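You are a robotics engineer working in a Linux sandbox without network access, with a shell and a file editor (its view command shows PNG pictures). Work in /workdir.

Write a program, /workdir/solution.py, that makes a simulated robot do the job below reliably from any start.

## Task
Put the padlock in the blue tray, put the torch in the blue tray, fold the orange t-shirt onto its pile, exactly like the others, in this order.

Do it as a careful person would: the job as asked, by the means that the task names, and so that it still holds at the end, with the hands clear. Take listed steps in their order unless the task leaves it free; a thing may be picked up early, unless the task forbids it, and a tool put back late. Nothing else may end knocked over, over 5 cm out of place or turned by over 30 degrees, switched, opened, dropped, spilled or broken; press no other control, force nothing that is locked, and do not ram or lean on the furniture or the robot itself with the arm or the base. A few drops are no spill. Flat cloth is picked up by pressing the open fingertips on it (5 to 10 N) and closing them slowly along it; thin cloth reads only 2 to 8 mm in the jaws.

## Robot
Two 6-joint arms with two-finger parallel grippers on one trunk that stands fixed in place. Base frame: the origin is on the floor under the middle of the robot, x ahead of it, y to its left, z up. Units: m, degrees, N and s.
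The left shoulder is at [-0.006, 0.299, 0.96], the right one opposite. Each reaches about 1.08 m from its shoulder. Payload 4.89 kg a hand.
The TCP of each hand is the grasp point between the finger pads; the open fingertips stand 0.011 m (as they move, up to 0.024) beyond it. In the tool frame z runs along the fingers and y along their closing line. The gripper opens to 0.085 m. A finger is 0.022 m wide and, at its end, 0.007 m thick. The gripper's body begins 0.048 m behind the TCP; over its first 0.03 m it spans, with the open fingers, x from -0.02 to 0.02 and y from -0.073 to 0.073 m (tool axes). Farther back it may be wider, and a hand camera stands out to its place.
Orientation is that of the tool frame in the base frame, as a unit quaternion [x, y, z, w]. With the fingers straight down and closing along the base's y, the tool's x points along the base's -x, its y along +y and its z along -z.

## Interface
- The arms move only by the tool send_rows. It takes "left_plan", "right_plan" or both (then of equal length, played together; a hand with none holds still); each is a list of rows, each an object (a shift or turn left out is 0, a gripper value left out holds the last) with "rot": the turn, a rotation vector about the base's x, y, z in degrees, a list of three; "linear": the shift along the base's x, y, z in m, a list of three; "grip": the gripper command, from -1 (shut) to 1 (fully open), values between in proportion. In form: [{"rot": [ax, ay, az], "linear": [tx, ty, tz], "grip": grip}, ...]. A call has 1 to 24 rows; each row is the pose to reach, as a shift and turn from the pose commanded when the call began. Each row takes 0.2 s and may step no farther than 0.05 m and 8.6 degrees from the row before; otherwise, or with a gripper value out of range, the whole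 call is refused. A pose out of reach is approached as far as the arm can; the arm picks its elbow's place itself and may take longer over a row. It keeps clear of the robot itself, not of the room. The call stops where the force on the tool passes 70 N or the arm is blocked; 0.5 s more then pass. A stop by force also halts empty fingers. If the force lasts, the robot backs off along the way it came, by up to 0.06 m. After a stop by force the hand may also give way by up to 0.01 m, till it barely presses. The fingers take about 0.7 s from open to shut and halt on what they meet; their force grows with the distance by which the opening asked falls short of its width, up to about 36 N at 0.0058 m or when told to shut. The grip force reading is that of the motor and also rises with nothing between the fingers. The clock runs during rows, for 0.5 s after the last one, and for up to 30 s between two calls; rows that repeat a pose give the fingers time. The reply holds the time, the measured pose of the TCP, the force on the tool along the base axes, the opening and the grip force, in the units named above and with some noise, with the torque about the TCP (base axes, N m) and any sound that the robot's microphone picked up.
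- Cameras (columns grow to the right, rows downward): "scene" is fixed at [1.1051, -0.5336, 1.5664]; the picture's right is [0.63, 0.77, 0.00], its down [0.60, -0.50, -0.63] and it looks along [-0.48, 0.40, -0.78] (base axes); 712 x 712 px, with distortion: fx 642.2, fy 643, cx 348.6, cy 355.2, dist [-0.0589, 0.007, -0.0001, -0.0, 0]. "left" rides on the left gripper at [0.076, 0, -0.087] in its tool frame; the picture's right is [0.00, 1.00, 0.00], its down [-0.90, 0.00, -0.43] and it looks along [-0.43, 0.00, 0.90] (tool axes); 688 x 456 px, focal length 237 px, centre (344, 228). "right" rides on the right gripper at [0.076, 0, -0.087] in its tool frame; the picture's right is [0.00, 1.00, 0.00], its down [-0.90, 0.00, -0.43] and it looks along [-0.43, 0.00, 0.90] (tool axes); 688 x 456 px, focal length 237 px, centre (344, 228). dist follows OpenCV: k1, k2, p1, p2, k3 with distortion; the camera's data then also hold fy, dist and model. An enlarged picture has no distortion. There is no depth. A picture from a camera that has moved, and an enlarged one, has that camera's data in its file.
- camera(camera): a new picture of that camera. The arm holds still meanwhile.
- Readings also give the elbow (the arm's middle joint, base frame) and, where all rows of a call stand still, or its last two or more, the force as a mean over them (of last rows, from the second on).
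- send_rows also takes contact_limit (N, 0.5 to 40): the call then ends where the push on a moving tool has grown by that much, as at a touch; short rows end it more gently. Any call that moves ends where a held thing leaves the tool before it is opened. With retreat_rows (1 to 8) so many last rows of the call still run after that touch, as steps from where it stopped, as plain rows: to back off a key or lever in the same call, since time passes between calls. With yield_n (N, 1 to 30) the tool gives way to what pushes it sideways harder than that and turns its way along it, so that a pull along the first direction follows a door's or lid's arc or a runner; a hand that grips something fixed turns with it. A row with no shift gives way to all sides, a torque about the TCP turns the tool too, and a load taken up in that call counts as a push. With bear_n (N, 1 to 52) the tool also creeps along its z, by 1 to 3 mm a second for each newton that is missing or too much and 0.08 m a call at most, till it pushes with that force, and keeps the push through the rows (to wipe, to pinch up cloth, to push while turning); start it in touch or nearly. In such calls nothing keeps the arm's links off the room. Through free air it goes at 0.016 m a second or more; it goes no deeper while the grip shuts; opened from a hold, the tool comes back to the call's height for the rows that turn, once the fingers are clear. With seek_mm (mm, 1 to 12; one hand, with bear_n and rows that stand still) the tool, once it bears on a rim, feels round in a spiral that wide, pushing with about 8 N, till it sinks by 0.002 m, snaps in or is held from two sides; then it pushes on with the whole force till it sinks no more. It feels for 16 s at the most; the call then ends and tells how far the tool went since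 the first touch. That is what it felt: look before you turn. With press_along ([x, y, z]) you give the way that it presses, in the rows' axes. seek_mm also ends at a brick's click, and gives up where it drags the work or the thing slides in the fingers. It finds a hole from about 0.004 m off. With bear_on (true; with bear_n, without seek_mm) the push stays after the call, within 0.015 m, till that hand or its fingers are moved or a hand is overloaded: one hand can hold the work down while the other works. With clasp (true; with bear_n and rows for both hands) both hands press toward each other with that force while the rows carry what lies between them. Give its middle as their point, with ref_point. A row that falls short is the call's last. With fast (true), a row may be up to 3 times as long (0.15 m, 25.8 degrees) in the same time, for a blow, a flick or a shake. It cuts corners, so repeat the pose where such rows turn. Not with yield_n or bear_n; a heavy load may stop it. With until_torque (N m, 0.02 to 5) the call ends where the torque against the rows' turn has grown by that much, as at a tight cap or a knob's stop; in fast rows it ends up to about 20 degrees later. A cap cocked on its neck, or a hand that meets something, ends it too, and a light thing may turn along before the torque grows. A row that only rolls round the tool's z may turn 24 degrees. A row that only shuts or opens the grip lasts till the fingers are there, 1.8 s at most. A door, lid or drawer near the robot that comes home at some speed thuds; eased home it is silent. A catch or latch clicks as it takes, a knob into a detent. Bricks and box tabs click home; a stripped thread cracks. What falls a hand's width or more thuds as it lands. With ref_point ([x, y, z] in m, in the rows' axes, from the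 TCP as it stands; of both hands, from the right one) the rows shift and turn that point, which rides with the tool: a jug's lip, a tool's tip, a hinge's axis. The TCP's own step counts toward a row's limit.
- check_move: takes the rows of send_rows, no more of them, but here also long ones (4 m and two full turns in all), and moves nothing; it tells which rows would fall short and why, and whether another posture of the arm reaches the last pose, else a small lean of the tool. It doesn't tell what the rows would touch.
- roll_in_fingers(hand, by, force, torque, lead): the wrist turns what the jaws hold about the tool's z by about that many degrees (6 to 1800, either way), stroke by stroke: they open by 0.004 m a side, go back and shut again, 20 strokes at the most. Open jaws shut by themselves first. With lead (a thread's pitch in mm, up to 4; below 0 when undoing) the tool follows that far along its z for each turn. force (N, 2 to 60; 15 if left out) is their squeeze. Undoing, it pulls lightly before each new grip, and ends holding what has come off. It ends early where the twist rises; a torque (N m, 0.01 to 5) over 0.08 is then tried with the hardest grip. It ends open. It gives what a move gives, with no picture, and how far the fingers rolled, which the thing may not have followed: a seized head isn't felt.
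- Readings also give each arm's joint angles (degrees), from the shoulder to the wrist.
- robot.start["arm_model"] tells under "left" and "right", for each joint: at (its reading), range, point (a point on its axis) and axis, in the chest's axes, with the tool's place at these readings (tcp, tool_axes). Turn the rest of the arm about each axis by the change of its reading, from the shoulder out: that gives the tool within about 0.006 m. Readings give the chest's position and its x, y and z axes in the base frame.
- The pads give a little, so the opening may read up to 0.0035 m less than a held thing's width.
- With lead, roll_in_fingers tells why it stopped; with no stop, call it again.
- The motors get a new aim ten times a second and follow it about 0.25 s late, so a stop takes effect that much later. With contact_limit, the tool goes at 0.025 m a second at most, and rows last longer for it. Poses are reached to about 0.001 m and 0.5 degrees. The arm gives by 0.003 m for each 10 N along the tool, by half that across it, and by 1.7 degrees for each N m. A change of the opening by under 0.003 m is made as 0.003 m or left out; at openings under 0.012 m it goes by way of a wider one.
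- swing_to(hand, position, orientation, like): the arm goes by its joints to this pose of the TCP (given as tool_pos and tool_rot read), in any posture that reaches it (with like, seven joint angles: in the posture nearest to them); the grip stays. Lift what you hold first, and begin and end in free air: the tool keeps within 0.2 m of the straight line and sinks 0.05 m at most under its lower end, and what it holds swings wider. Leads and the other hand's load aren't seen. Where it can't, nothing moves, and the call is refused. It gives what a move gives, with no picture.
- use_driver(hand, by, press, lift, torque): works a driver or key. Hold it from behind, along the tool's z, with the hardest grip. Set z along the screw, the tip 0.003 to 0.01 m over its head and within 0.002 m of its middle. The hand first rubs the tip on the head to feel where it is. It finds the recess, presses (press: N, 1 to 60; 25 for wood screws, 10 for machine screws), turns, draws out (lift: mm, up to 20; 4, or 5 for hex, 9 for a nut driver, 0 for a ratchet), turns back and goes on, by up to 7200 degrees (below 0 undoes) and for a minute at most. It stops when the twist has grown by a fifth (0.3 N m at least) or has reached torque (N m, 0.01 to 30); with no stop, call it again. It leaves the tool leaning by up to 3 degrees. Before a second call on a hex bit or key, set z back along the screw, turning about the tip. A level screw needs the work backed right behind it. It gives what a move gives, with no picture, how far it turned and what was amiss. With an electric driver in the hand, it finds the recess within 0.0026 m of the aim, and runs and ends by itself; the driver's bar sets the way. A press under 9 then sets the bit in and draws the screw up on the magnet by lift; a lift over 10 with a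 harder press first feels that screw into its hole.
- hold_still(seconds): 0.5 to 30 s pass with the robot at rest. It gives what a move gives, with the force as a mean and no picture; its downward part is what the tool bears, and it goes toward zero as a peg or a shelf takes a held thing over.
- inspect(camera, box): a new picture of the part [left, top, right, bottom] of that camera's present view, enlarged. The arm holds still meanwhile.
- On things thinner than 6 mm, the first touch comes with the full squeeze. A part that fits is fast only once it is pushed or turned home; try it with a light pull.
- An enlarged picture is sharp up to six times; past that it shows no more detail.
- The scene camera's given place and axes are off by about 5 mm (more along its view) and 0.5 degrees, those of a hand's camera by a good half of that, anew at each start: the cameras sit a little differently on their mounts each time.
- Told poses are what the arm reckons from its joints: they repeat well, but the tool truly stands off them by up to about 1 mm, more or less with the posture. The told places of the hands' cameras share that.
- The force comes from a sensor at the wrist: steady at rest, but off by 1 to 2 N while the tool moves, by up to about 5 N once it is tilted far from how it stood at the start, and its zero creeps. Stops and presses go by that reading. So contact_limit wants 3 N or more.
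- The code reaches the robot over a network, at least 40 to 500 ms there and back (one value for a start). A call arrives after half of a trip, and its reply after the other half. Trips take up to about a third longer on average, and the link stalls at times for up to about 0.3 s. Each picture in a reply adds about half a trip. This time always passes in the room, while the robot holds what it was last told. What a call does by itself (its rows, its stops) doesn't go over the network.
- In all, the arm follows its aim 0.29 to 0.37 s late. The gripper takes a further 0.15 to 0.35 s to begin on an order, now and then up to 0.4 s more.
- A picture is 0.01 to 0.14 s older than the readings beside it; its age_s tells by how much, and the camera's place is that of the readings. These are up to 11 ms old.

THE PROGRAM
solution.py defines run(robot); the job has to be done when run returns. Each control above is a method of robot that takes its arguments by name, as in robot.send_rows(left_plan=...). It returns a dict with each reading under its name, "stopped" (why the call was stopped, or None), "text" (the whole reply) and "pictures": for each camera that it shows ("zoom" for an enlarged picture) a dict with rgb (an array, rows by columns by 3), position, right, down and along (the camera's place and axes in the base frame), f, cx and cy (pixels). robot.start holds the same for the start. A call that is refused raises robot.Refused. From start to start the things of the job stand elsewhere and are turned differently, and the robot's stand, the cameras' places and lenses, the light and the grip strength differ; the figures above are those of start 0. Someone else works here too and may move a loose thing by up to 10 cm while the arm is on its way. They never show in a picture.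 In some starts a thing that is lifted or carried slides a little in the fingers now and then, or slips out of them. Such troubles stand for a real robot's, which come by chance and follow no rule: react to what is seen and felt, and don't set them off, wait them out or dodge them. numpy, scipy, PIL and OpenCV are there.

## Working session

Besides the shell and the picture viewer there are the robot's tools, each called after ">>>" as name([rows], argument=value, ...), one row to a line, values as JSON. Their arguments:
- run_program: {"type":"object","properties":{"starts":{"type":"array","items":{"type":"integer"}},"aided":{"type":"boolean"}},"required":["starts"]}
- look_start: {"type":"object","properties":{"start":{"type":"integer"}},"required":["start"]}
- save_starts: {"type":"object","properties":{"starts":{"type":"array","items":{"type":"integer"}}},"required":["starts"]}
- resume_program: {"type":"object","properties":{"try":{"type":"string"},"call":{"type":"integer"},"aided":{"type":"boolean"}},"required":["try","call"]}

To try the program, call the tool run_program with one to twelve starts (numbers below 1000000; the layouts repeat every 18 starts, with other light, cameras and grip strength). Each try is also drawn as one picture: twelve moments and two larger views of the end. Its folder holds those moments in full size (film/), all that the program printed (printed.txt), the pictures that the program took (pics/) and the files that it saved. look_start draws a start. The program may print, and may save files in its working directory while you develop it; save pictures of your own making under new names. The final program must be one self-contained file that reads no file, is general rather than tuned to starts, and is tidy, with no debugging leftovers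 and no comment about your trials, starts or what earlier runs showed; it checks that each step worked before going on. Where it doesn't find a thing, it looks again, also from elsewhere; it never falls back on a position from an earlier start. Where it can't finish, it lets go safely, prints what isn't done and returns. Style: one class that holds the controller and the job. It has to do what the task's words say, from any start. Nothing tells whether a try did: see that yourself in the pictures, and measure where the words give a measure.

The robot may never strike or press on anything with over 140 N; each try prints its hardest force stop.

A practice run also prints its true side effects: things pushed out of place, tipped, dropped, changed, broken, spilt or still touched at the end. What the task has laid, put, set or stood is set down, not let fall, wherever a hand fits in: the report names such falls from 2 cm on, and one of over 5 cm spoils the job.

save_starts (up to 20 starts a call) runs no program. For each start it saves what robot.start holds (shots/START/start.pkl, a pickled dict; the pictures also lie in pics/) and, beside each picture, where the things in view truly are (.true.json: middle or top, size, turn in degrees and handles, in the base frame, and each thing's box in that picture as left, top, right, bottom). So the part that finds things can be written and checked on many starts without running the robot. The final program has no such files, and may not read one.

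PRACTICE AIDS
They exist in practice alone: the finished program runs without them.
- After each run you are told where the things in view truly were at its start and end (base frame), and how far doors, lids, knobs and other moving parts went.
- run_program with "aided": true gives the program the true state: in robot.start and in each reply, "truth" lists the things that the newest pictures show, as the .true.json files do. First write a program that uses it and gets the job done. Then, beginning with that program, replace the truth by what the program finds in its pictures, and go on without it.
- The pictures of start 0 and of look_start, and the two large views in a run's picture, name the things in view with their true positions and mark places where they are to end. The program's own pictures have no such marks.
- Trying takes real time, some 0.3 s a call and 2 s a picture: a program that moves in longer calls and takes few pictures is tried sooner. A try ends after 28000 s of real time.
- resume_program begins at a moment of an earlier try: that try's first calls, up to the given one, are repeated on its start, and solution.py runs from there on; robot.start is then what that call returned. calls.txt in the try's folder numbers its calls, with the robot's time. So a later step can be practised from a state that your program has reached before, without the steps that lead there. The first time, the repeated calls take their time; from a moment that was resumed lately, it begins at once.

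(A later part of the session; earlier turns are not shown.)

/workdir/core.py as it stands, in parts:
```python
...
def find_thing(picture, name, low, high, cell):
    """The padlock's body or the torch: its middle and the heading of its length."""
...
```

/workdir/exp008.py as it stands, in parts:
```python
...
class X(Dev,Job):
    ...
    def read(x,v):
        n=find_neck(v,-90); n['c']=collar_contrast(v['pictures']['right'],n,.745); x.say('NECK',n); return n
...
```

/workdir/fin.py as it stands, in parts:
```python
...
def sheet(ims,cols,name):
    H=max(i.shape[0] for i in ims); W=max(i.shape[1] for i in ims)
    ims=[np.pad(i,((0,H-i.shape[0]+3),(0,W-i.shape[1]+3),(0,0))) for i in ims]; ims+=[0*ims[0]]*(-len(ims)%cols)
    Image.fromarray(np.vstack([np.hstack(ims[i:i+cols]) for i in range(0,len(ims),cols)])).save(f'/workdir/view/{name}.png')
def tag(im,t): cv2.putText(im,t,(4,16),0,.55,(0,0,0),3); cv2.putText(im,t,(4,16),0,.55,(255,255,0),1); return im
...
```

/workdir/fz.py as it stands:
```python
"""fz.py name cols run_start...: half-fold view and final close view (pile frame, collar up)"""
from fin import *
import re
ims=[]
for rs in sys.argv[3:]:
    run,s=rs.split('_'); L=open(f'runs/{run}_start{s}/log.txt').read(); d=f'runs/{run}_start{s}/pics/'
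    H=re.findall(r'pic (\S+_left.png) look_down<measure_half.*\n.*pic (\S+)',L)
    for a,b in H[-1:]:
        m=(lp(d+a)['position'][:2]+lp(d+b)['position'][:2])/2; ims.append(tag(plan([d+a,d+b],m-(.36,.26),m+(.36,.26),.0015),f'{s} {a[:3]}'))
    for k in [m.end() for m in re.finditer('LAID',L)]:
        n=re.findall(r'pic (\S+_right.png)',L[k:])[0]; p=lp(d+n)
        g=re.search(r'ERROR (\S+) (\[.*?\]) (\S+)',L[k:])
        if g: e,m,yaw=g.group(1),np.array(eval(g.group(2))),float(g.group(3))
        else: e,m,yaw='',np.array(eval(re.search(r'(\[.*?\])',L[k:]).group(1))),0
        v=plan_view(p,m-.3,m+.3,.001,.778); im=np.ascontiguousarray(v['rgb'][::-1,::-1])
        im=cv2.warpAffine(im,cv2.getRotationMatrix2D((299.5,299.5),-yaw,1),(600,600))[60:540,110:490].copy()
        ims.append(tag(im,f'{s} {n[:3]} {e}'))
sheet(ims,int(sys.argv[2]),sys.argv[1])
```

View /workdir/runs/014_start226/film.png

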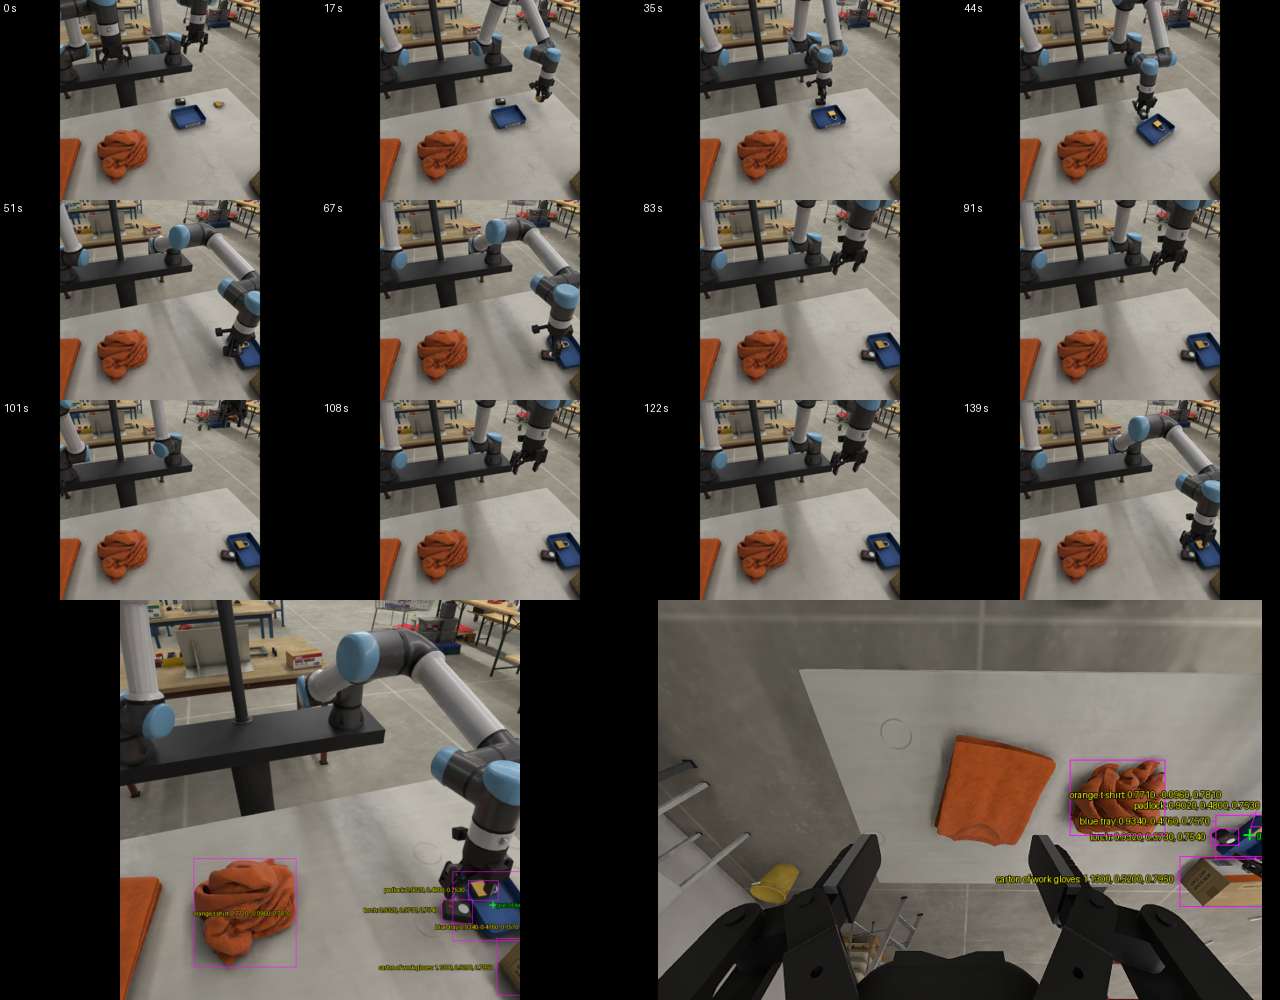

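```bash
cd /workdir && python3 - <<'E'
from fin import *
fs=['014_start226/pics/030_left','014_start226/pics/038_left','014_start226/pics/041_left','014_start225/pics/'+[l.split()[1][:-4] for l in open('runs/014_start225/log.txt') if 'pic' in l and 'set_down' in l][1],'014_start222/pics/028_left','014_start222/pics/030_left','014_start226/pics/062_left','014_start226/pics/065_left']
sheet([tag(np.ascontiguousarray(np.array(Image.open(f'runs/{f}.png').convert('RGB'))[100:456,150:540]),f[9:]) for f in fs],4,'r1')
for f,c in (('014_start222/pics/028_left',(.674,.257)),('014_start222/pics/030_left',(.674,.257)),('014_start226/pics/062_left',(.932,.373)),('014_start226/pics/065_left',(.932,.373))):
    c=np.array(c); print(find_thing(lp(f'runs/{f}.png'),'torch',c-.15,c+.15,.001))
E
grep -E 'pick_up<put_in_tray n=1' runs/014_start222/log.txt | cut -c1-130
```

```text
{'middle': array([0.6715, 0.2555]), 'yaw': -90.0, 'length': 0.061, 'width': 0.041, 'misfit': 0.0020000000000000018}
{'middle': array([0.6725, 0.26  ]), 'yaw': -90.0, 'length': 0.064, 'width': 0.041, 'misfit': 0.0030000000000000027}
None
None
[   21] t=8.8 pick_up<put_in_tray n=1 | l [0.65, -0.082, 0.835] F[0.4, -0.9, 0.2] w85.3
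[   27] t=13.1 pick_up<put_in_tray n=1 | l [0.649, -0.083, 0.766] F[-0.2, -0.6, 0.3] w64.4
[   31] t=15.6 pick_up<put_in_tray n=1 | l [0.649, -0.083, 0.766] F[0.0, -0.7, 0.4] w42.0
[   69] t=37.7 pick_up<put_in_tray n=1 | l [0.672, 0.255, 0.785] F[0.1, -0.6, 0.3] w64.4
[   95] t=55.6 pick_up<put_in_tray n=1 | l [0.724, 0.22, 0.792] F[-0.7, 0.1, 2.1] w64.4
[  119] t=72.0 pick_up<put_in_tray n=1 | l [0.724, 0.219, 0.792] F[-1.2, -0.2, 1.6] w64.4
[  145] t=87.7 pick_up<put_in_tray n=1 | l [0.723, 0.221, 0.792] F[-0.7, 0.1, 2.1] w64.8
[  168] t=103.5 pick_up<put_in_tray n=1 | l [0.723, 0.22, 0.792] F[-1.1, -0.6, 1.3] w64.4
[  192] t=119.4 pick_up<put_in_tray n=1 | l [0.724, 0.22, 0.791] F[-1.3, -0.3, 0.9] w64.4
[  215] t=134.9 pick_up<put_in_tray n=1 | l [0.723, 0.219, 0.792] F[-0.8, 0.0, 1.1] w64.4
[  242] t=152.5 pick_up<put_in_tray n=1 | l [0.723, 0.22, 0.792] F[-0.7, 0.0, 2.0] w64.4
```

View /workdir/view/r1.png

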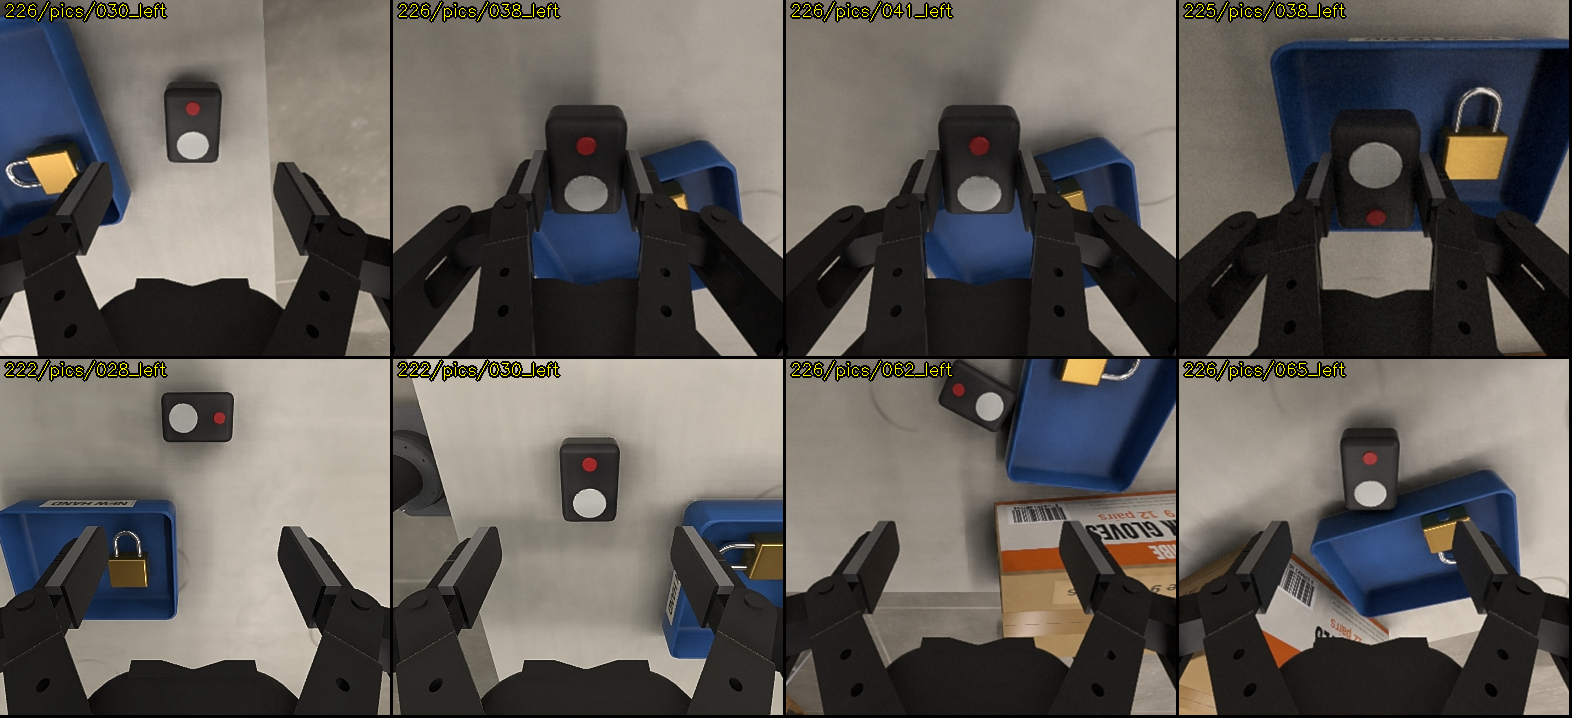

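```bash
cd /workdir && python3 - <<'E'
import glob,re,collections
Z=[]
for f in sorted(glob.glob('runs/01[2-4]_*/log.txt')+glob.glob('runs/00[5-9]_*/log.txt')+glob.glob('runs/01[01]_*/log.txt')):
    L=open(f).read()
    z=[float(m) for m in re.findall(r'\] t=\S+ set_down<put_in_tray\S* n=1 \| . \[\S+ \S+ (\S+)\]',L)]
    Z+=z
    if any(a>.7725 for a in z): print(f[5:-8],z)
    for m in re.finditer(r'(carry<\S+) n=(\d+) \| . (\[.*?\]).*\n.*stopped in row (\d+).*left the tool',L): print('   slip',f[5:-8],m.groups())
print(len(Z),sorted(collections.Counter(Z).items()))
E
python3 fz.py f1 6 014_216 014_217 014_219 014_220 014_225 014_230 014_231 014_233
```

```text
   slip 005_start1 ('carry<put_in_tray', '10', '[0.684, 0.266, 0.858]', '7')
   slip 005_start1 ('carry<put_in_tray', '3', '[0.646, 0.254, 0.856]', '3')
   slip 005_start13 ('carry<put_in_tray', '3', '[0.523, 0.026, 0.856]', '3')
   slip 006_start26 ('carry<pick_up<put_in_tray', '2', '[0.572, 0.265, 0.812]', '2')
   slip 006_start26 ('carry<pick_up<put_in_tray', '2', '[0.56, 0.27, 0.811]', '2')
   slip 006_start26 ('carry<set_down<put_in_tray', '5', '[0.68, 0.106, 0.812]', '5')
   slip 006_start33 ('carry<pick_up<put_in_tray', '2', '[0.666, 0.481, 0.812]', '2')
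006_start48 [0.77, 0.774]
   slip 006_start52 ('carry<pick_up<put_in_tray', '2', '[0.772, 0.644, 0.812]', '2')
   slip 006_start52 ('carry<set_down<put_in_tray', '8', '[0.855, 0.555, 0.817]', '8')
   slip 006_start53 ('carry<set_down<put_in_tray', '6', '[0.681, 0.482, 0.812]', '1')
007_start0 [0.771, 0.773]
007_start22 [0.773, 0.77]
   slip 007_start49 ('carry<set_down<put_in_tray', '4', '[0.702, 0.207, 0.812]', '4')
007_start52 [0.77, 0.773]
   slip 007_start52 ('carry<pick_up<put_in_tray', '2', '[0.771, 0.644, 0.811]', '2')
008_start1 [0.77, 0.775]
008_start2 [0.77, 0.775]
   slip 012_start183 ('carry<pick_up<put_in_tray', '2', '[0.622, 0.112, 0.811]', '2')
   slip 012_start197 ('carry<pick_up<put_in_tray', '2', '[0.629, 0.262, 0.811]', '2')
013_start198 [0.77, 0.773]
   slip 013_start215 ('carry<pick_up<put_in_tray', '2', '[0.63, 0.265, 0.812]', '2')
014_start217 [0.77, 0.775]
014_start219 [0.773, 0.77]
   slip 014_start219 ('carry<set_down<put_in_tray', '9', '[0.666, 0.18, 0.812]', '4')
014_start225 [0.77, 0.775]
014_start226 [0.77, 0.78]
   slip 014_start233 ('carry<pick_up<put_in_tray', '2', '[0.674, 0.484, 0.812]', '2')
141 [(0.769, 4), (0.77, 113), (0.771, 9), (0.772, 4), (0.773, 5), (0.774, 1), (0.775, 4), (0.78, 1)]
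```

View /workdir/view/f1.png

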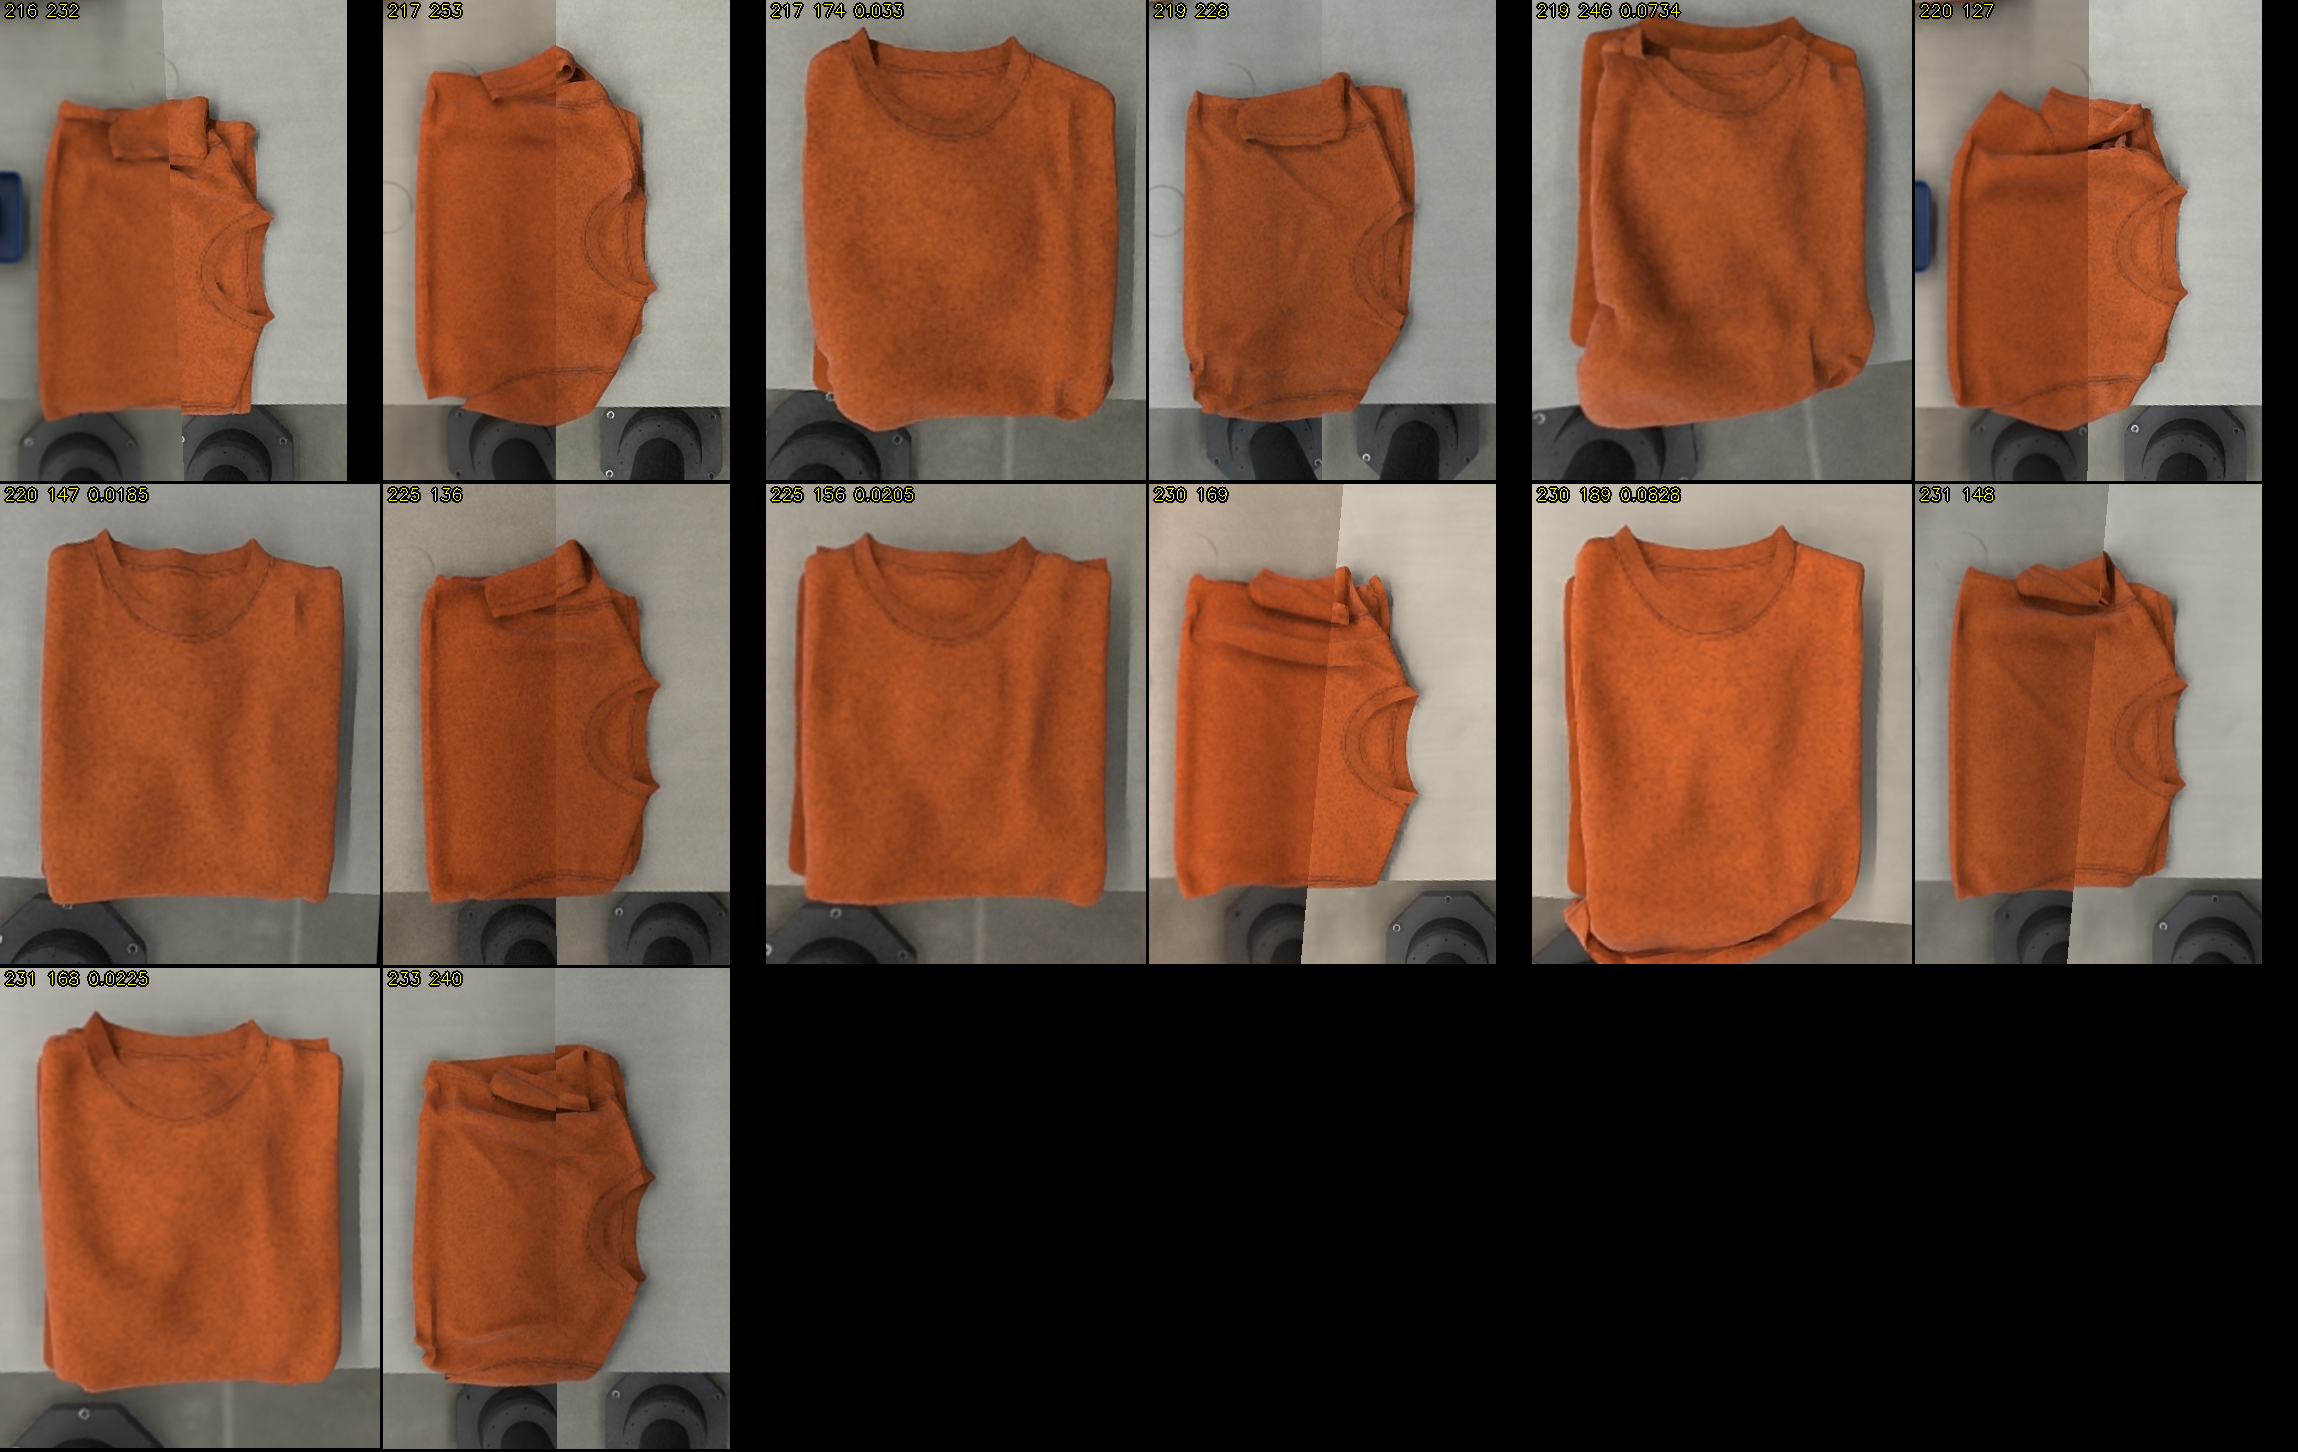

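```bash
cd /workdir && wc -l core.py && sed -n 1,420p core.py
```

```text
1362 core.py
"""Puts the padlock and the torch in the blue tray, then folds the orange t-shirt onto its pile."""
import contextlib
import itertools

import cv2
import numpy as np
from scipy import ndimage
from scipy.spatial.transform import Rotation as Rot

HANDS = ("left", "right")
SIDE = {"left": 1, "right": -1}
OTHER = {"left": "right", "right": "left"}
UP = np.array([0.0, 0.0, 1.0])
TABLE = 0.74
OPEN, PINCH = 0.085, 0.045
JOINT_LOW = np.array([-165, -90, 8, -60, 14, -170])
JOINT_HIGH = np.array([165, 107, 155, 268, 160, 170])
FINGER_OUTLINE = np.array([(0, 456), (95, 340), (165, 322), (208, 283), (238, 257), (272, 257), (272, 298),
                           (247, 347), (258, 400), (285, 377), (344, 377), (344, 456)])
THINGS = {"padlock": dict(height=0.019, width=0.042, length=0.038, overhang=0.015),
          "torch": dict(height=0.028, width=0.042, length=0.062, overhang=0.0)}
TRAY_RIM, TRAY_FLOOR, TRAY_INSIDE = 0.035, 0.004, np.array([0.16, 0.12])
CARRY = 0.046
PILE_LENGTH, PILE_WIDTH, PILE_HEIGHT = 0.35, 0.28, 0.03
SHIRT_LENGTH, NECK_DEPTH = 0.68, 0.025
BY_NECK, BY_SLEEVE = (0.036, -0.147), (0.11, -0.28)
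COLLAR_SHOWS, NECK_FITS = 0.013, 0.0032
FOLD_LINE, NEAT = 0.152, 0.03
PATIENCE = 1200
TO_AND_FRO = ((0.12, 0.33), (0.27, 0.22), (0.21, 0.25), (0.15, 0.265), (0.11, 0.25), (-0.115, 0.035), (-0.14, 0.02))
HALF_NECK = np.array([(0, 0), (0.001, 0.02), (0.006, 0.042), (0.014, 0.06), (0.024, 0.075), (0.009, 0.089), (-0.016, 0.16)])


class Setback(Exception):
    """A step did not work out; the caller looks again and starts over."""


# ---------------------------------------------------------------- geometry

def unit(v):
    v = np.asarray(v, float)
    return v / (np.linalg.norm(v) + 1e-12)


def at(p, z):
    return np.array([p[0], p[1], z], float)


def heading(v):
    return np.degrees(np.arctan2(v[1], v[0]))


def toward(angle):
    return np.array([np.cos(np.radians(angle)), np.sin(np.radians(angle)), 0.0])


def wrap(angle, period=360):
    return (angle + period / 2) % period - period / 2


def gap(a, b):
    return float(np.hypot(a[0] - b[0], a[1] - b[1]))


def turned(yaw=0.0, lean=0.0):
    """Fingers down, closing across the heading yaw, their tips leaning toward it."""
    return Rot.from_euler("ZY", [yaw, 180 - lean], degrees=True)


def shoulder(hand):
    return np.array([0.06, 0.42 * SIDE[hand], 0.96])


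def joints(hand, position, rotation):
    """The arm's six angles for a tool pose, elbow up, or None beyond its reach."""
    side, axes = SIDE[hand], rotation.as_matrix()
    along = axes[:, 2]
    wrist = position - 0.242 * along - shoulder(hand)
    radius = np.hypot(wrist[0], wrist[1])
    if radius < 0.2:
        return None
    swing = np.arctan2(wrist[1], wrist[0]) + side * np.arcsin(0.134 / radius)
    outward = np.array([np.cos(swing), np.sin(swing), 0.0])
    sideways = np.array([-outward[1], outward[0], 0.0])
    rise = np.arctan2(along @ outward, -along[2])
    link = outward * np.cos(rise) + UP * np.sin(rise)
    out, up = wrist @ outward - 0.1 * np.cos(rise), wrist[2] - 0.1 * np.sin(rise)
    bend = (out ** 2 + up ** 2 - 0.425 ** 2 - 0.392 ** 2) / (2 * 0.425 * 0.392)
    if abs(bend) > 1:
        return None
    elbow = np.arccos(bend)
    lift = np.arctan2(out, up) - np.arctan2(0.392 * np.sin(elbow), 0.425 + 0.392 * np.cos(elbow))
    roll = np.arctan2(side * (link @ axes[:, 1]) * -1, -link @ axes[:, 0])
    return np.degrees([-side * swing, lift, elbow, rise + lift + elbow, np.arccos(-side * along @ sideways), roll])


def reachable(hand, position, rotation, elbow=8):
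    q = joints(hand, position, rotation)
    return q is not None and q[2] > elbow and bool(np.all(q > JOINT_LOW) and np.all(q < JOINT_HIGH))


def attitude(hand, position, rotation):
    """A rotation as the fingers' lean along x and y and their twist, counted within the wrist's range."""
    along = rotation.apply(UP)
    lean = np.degrees(np.arccos(np.clip(-along[2], -1, 1))) * unit(along[:2])
    upright = Rot.from_rotvec([lean[1], -lean[0], 0], degrees=True).inv() * rotation
    outward = heading(position - shoulder(hand)) + 10 * SIDE[hand]
    return np.array([*lean, outward + wrap(heading(upright.apply([-1.0, 0, 0])) - outward)])


def from_attitude(values):
    values = np.asarray(values, float)
    x, y, twist = np.moveaxis(values, -1, 0)
    return (Rot.from_rotvec(np.stack([y, -x, 0 * x], -1), degrees=True)
            * Rot.from_euler("ZY", np.stack([twist, 0 * twist + 180], -1), degrees=True))


def held(hand, position, twist, least=0.0):
    """The nearest pose with this twist; it leans outward no more than the arm's reach calls for."""
    outward = unit((np.array(position, float) - shoulder(hand))[:2])
    leans = np.arange(least, 80, 4.0)
    rotations = from_attitude(np.column_stack([np.outer(leans, outward), np.full(len(leans), twist)]))
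    for short in np.arange(0, 0.5, 0.01):
        place = position - short * at(outward, 0)
        for elbow in (32, 14):
            for index in range(len(leans)):
                if reachable(hand, place, rotations[index], elbow):
                    return place, rotations[index]
    raise Setback("a place is out of reach")


def above(hand, position, rotation):
    """A pose from which the hand can come down to this one."""
    return held(hand, position + 0.14 * UP, attitude(hand, position, rotation)[2])


def tips_at(hand, spot, twist, least=0.0):
    """The pose that holds the shut fingertips at spot."""
    rotation = held(hand, spot + 0.02 * UP, twist, least)[1]
    lean = np.degrees(np.arccos(min(1, -rotation.apply(UP)[2])))
    return held(hand, spot - tip_length(0) * rotation.apply(UP), twist, lean)


def span(z):
    """How far from its shoulder's axis a hand can hold cloth at this height."""
    return np.sqrt(1.045 ** 2 - (z - 0.93) ** 2)


def farthest(hand, y, z):
    """The greatest x at which a hand can hold cloth at this y and height."""
    return shoulder(hand)[0] + np.sqrt(max(0, span(z) ** 2 - (y - shoulder(hand)[1]) ** 2))


def pinch_pose(hand, spot, closing, opening, prefer=0.0, floor=TABLE, least=0):
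    """The pose with both fingertips on the floor at spot, closing as nearly as may be along that heading."""
    outward = heading(at(spot, 0) - shoulder(hand))
    for swerve in sorted(range(-90, 90, 10), key=abs):
        for yaw in sorted((closing + swerve + 90, closing + swerve - 90), key=lambda a: abs(wrap(a - prefer))):
            for lean in range(least, 45, 4):
                rotation = turned(yaw, lean * np.sign(np.cos(np.radians(yaw - outward))))
                position = tcp_for(at(spot, floor), rotation, opening)
                if (reachable(hand, position, rotation, 20) and reachable(hand, position + 0.06 * UP, rotation, 12)
                        and abs(joints(hand, position, rotation)[5]) < 150):
                    return position, rotation
    raise Setback("a place is out of reach")


def tip_length(opening):
    """How far the fingertips stand beyond the TCP at this opening."""
    return 0.024 - 0.057 + np.sqrt(0.057 ** 2 - (opening / 2 - 0.005) ** 2)


def tcp_for(spot, rotation, opening):
    """The TCP at which the lowest edge of the fingertips is at spot."""
    along, across = rotation.apply(UP), rotation.apply([1.0, 0.0, 0.0])
    return spot - along * tip_length(opening) + 0.011 * across * np.clip(across[2] * 8, -1, 1)


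# ---------------------------------------------------------------- pictures

def project(picture, points):
    rays = points - picture["position"]
    depth = rays @ picture["along"]
    ahead = np.maximum(depth, 1e-3)
    x, y = rays @ picture["right"] / ahead, rays @ picture["down"] / ahead
    if "dist" in picture:
        r2 = np.minimum(x * x + y * y, 3)
        stretch = 1 + picture["dist"][0] * r2 + picture["dist"][1] * r2 ** 2
        x, y = x * stretch, y * stretch
    column = np.where(depth > 1e-3, picture["cx"] + picture["f"] * x - 0.5, -1e4)
    return np.stack([column, picture["cy"] + picture.get("fy", picture["f"]) * y - 0.5], -1)


def plan_view(picture, low, high, cell, z=TABLE):
    """The picture laid on the level z: rows run along x, columns along y, from the corner low."""
    x, y = np.meshgrid(np.arange(low[0], high[0], cell), np.arange(low[1], high[1], cell), indexing="ij")
    pixels = project(picture, np.stack([x, y, np.full_like(x, z)], -1)).astype(np.float32)
    clear = picture.get("clear", np.ones(picture["rgb"].shape[:2], np.uint8))
    return dict(rgb=cv2.remap(picture["rgb"], pixels, None, cv2.INTER_LINEAR),
                seen=cv2.remap(clear, pixels, None, cv2.INTER_NEAREST) > 0,
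                low=np.array(low[:2], float), cell=cell, x=x, y=y)


def channels(view):
    return cv2.split(cv2.GaussianBlur(view["rgb"], (0, 0), 0.8).astype(np.float32))


def colour_mask(view, name, darkness=0.55):
    r, g, b = channels(view)
    if name == "cloth":
        mask = (r > 1.5 * g) & (r > 1.8 * b) & (r - g > 12) & (g > 0.75 * b)
    elif name == "tray":
        mask = (b > 1.5 * r) & (b > 1.2 * g) & (b - r > 14)
    elif name == "padlock":
        mask = (g > 1.4 * b) & (r > 0.95 * g) & (r < 1.55 * g) & (g - b > 16)
    else:
        plain = view["seen"] & (np.abs(r - b) < 0.25 * g)
        grey = np.percentile(g[plain], 60) if plain.any() else 0
        mask = (g < darkness * grey) & (np.abs(r - b) < 8 + 0.25 * g) & ~grown(colour_mask(view, "tray"), 1)
    return mask & view["seen"]


def pieces(view, mask, least):
    """The mask's connected parts of at least that area, holes filled, the largest first."""
    outlines = cv2.findContours(mask.astype(np.uint8), cv2.RETR_EXTERNAL, cv2.CHAIN_APPROX_NONE)[0]
    found = []
    for outline in outlines:
        area = cv2.contourArea(outline) * view["cell"] ** 2
        if area >= least:
            filled = cv2.drawContours(np.zeros(mask.shape, np.uint8), [outline], 0, 1, -1) > 0
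            found.append(dict(area=area, mask=filled, outline=view["low"] + outline[:, 0, ::-1] * view["cell"]))
    return sorted(found, key=lambda piece: -piece["area"])


def rectangle(points):
    """The least rectangle round the points: its middle, the heading of its long side, length and width."""
    middle, (first, second), angle = cv2.minAreaRect((points * 1000).astype(np.float32))
    if first < second:
        first, second, angle = second, first, angle + 90
    return dict(middle=np.array(middle) / 1000, yaw=wrap(angle, 180), length=first / 1000, width=second / 1000)


def patch(view, middle, yaw, length, width):
    """The cells of a view that lie in a rectangle."""
    c, s = toward(yaw)[:2]
    dx, dy = view["x"] - middle[0], view["y"] - middle[1]
    return (np.abs(dx * c + dy * s) < length / 2) & (np.abs(dy * c - dx * s) < width / 2)


def grown(mask, cells):
    size = 2 * int(cells) + 1
    return cv2.dilate(mask.astype(np.uint8), cv2.getStructuringElement(cv2.MORPH_ELLIPSE, (size, size))) > 0


def shrunk(mask, cells):
    return ~grown(~mask, cells)


def find_tray(picture, low, high, cell):
    view = plan_view(picture, low, high, cell, TABLE + TRAY_RIM)
    for piece in pieces(view, shrunk(grown(colour_mask(view, "tray"), 2), 2), 0.012):
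        box = rectangle(piece["outline"])
        if 0.155 < box["length"] < 0.21 and 0.115 < box["width"] < 0.17:
            return box
    return None


def refit_tray(picture, tray):
    """The tray's place from a picture that shows only a part of it, or None if it shows too little."""
    view = plan_view(picture, tray["middle"] - 0.24, tray["middle"] + 0.24, 0.002, TABLE + TRAY_RIM)
    blue = colour_mask(view, "tray")
    for piece in pieces(view, blue, 0.002):
        blue |= piece["mask"]
    votes = np.where(blue, 1, -1).astype(np.float32) * view["seen"]
    middle = np.array(votes.shape) // 2
    best = (0.003 / 0.002 ** 2, None)
    for turn in (0, -3, 3, -6, 6, -10, 10, -15, 15, -21, 21, -28, 28):
        shape = patch(view, view["low"] + middle * 0.002, tray["yaw"] + turn, 0.17, 0.13)
        shape = shape[middle[0] - 55:middle[0] + 56, middle[1] - 55:middle[1] + 56]
        score = cv2.matchTemplate(votes, shape.astype(np.float32), cv2.TM_CCORR)
        rows, columns = np.indices(score.shape) + 55
        score -= 2 * np.hypot(rows - middle[0], columns - middle[1]) + 6 * abs(turn)
        index = np.unravel_index(np.argmax(score), score.shape)
        if score[index] > best[0]:
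            best = (score[index], dict(tray, middle=view["low"] + (np.array(index) + 55) * 0.002, yaw=tray["yaw"] + turn))
    return best[1]


def find_thing(picture, name, low, high, cell):
    """The padlock's body or the torch: its middle and the heading of its length."""
    size = THINGS[name]
    view = plan_view(picture, low, high, cell, TABLE + size["height"] - 0.002)
    r, g, b = channels(view)
    masks = [shrunk(grown(colour_mask(view, name, darkness), 0.003 / cell), 0.003 / cell)
             for darkness in ((0.55, 0.44, 0.35, 0.28) if name == "torch" else (None,))]
    best = None
    for piece in (piece for mask in masks for piece in pieces(view, mask, 0.3 * size["width"] * size["length"])):
        box = rectangle(piece["outline"])
        box["misfit"] = (abs(box["length"] - max(size["length"], size["width"]))
                         + abs(box["width"] - min(size["length"], size["width"])))
        inside = np.all(box["middle"] > view["low"] + 0.03) and np.all(box["middle"] < np.array(high) - 0.03)
        if box["misfit"] > 0.05 or not inside or (grown(piece["mask"], 2) & ~view["seen"]).any():
            continue
        if name == "torch":
            top = patch(view, box["middle"], box["yaw"], 0.8 * box["length"], 0.7 * box["width"])
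            lens = top & (np.minimum(r, b) > 2 * np.percentile(g[top], 25) + 10)
            if lens.sum() * cell ** 2 < 0.00012:
                box["misfit"] += 0.03
        if box["misfit"] < (0.05 if best is None else best["misfit"]):
            best = box
    if best is not None and name == "padlock":
        brass = grown(masks[0], 0.003 / cell)
        edges = np.hypot(cv2.Sobel(r, -1, 1, 0), cv2.Sobel(r, -1, 0, 1)) * ~brass
        best["yaw"] = max((best["yaw"] + turn for turn in (0, 90, 180, 270)), key=lambda yaw: np.percentile(edges[
            patch(view, best["middle"] + 0.036 * toward(yaw)[:2], yaw, 0.022, 0.034)], 60))
    return best


def find_pile(picture, low, high, cell, yaws=range(-90, 90, 5), height=PILE_HEIGHT):
    """The folded pile: the place where a rectangle of its size covers smooth cloth and has bare table round it."""
    view = plan_view(picture, low, high, cell, TABLE + height)
    cloth = colour_mask(view, "cloth")
    shade = np.log(channels(view)[0] + 10)
    rough = cv2.blur(np.abs(shade - cv2.blur(shade, (5, 5))) * shrunk(cloth, 3), (5, 5)) > 0.02
    inner = np.where(cloth, np.where(rough, -0.5, 1), -1).astype(np.float32) * view["seen"]
    outer = (view["seen"] & ~cloth).astype(np.float32)
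    reach = int(0.27 / cell)
    inner, outer = (cv2.copyMakeBorder(votes, *[reach] * 4, cv2.BORDER_CONSTANT) for votes in (inner, outer))
    steps = np.arange(-reach, reach + 1) * cell
    stencil = dict(zip("xy", np.meshgrid(steps, steps, indexing="ij")))
    best = (0.7 * PILE_LENGTH * PILE_WIDTH / cell ** 2, None)
    for yaw in yaws:
        body = patch(stencil, (0, 0), yaw, PILE_LENGTH, PILE_WIDTH)
        rim = patch(stencil, (0, 0), yaw, PILE_LENGTH + 0.06, PILE_WIDTH + 0.06) & ~body
        score = (cv2.matchTemplate(inner, body.astype(np.float32), cv2.TM_CCORR)
                 + cv2.matchTemplate(outer, rim.astype(np.float32), cv2.TM_CCORR) / 2)
        index = np.unravel_index(np.argmax(score), score.shape)
        if score[index] > best[0]:
            best = (score[index], dict(middle=view["low"] + np.array(index) * cell, yaw=float(yaw),
                                       length=PILE_LENGTH, width=PILE_WIDTH))
    return best[1]


def corners(box):
    along, across = toward(box["yaw"])[:2] * box["length"] / 2, toward(box["yaw"] + 90)[:2] * box["width"] / 2
    return box["middle"] + np.array([along + across, along - across, -along - across, -along + across])


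def find_near_edge(views):
    """The x of the table's edge on the robot's side: the nearest long straight step in brightness."""
    steps = []
    for view in views:
        grey = np.log(channels(view)[1] + 8)
        step = np.zeros_like(grey)
        step[2:-2] = np.clip(grey[4:] - grey[:-4], -0.15, 0.15)
        steps.append(np.where(shrunk(view["seen"], 3), step, 0))
    profile = np.abs(np.hstack(steps).sum(axis=1))
    xs = views[0]["x"][:, 0]
    profile[xs > 0.72] = 0
    profile = ndimage.uniform_filter1d(profile, 3)
    return float(xs[np.argmax(profile)])


def find_left_end(picture, edge, tray):
    """The y at which the table ends beyond the tray."""
    y = tray["middle"][1]
    view = plan_view(picture, (edge + 0.03, y + 0.1), (edge + 0.45, y + 0.75), 0.0025)
    grey = np.log(channels(view)[1] + 8)
    step = np.zeros_like(grey)
    step[:, 2:-2] = np.clip(grey[:, 4:] - grey[:, :-4], -0.15, 0.15)
    profile = np.abs((step * shrunk(view["seen"], 3)).mean(axis=0))
    return float(view["y"][0, np.argmax(profile > 0.6 * profile.max())])


def trace(line, spacing):
    """Evenly spaced points along a polyline."""
    lengths = np.concatenate([[0], np.cumsum(np.linalg.norm(np.diff(line, axis=0), axis=1))])
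    steps = np.arange(spacing / 2, lengths[-1], spacing)
    return np.column_stack([np.interp(steps, lengths, line[:, axis]) for axis in (0, 1)])


def lookup(view, values, points):
    cells = np.rint((points - view["low"]) / view["cell"]).astype(int)
    return values[np.clip(cells[..., 0], 0, values.shape[0] - 1), np.clip(cells[..., 1], 0, values.shape[1] - 1)]


def placed(frame, along, across=0.0):
    """The point at these offsets from a frame's origin."""
    return frame["middle"] + along * toward(frame["yaw"])[:2] + across * toward(frame["yaw"] + 90)[:2]


def extreme(outline, direction):
    return outline[np.argmax(outline @ np.asarray(direction, float)[:2])]


def nearest_on(outline, spot):
    return outline[np.argmin(np.linalg.norm(outline - spot, axis=1))]


def find_neck(view, expected, spread=40):
    """Where the outline fits the back neckline with its two peaks: its middle, the heading it opens to, the misfit."""
    shape = trace(np.vstack([HALF_NECK[:0:-1] * (1, -1), HALF_NECK]), 0.007)
    tangents = np.gradient(shape, axis=0)
    normals = tangents[:, ::-1] * (1, -1) / np.linalg.norm(tangents, axis=1, keepdims=True)
    probes = np.stack([shape + 0.005 * normals, shape - 0.005 * normals])
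    mask = view["shirt"]["mask"]
    distance = (ndimage.distance_transform_edt(~mask) - ndimage.distance_transform_edt(mask)) * view["cell"]
    distance[~view["known"]] = np.nan

    def best_of(anchors, yaws):
        axes = np.array([[toward(yaw)[:2], toward(yaw + 90)[:2]] for yaw in yaws])
        values = lookup(view, distance, anchors[:, None, None, None] + probes @ axes[:, None])
        misses = (np.abs(values[:, :, 0] - 0.006) + np.abs(values[:, :, 1] + 0.006)) / 2
        misfit = np.nan_to_num(np.minimum(misses, 0.01), nan=0.007).mean(axis=2)
        anchor, turn = np.unravel_index(np.argmin(misfit), misfit.shape)
        return dict(middle=anchors[anchor], yaw=float(yaws[turn]), misfit=float(misfit[anchor, turn]))

    rough = best_of(view["shirt"]["outline"][::2], expected + np.arange(-spread, spread + 1, 4))
    shifts = np.mgrid[-3:4, -3:4].reshape(2, -1).T * 0.0015
    return best_of(rough["middle"] + shifts, rough["yaw"] + np.arange(-3, 4))
```

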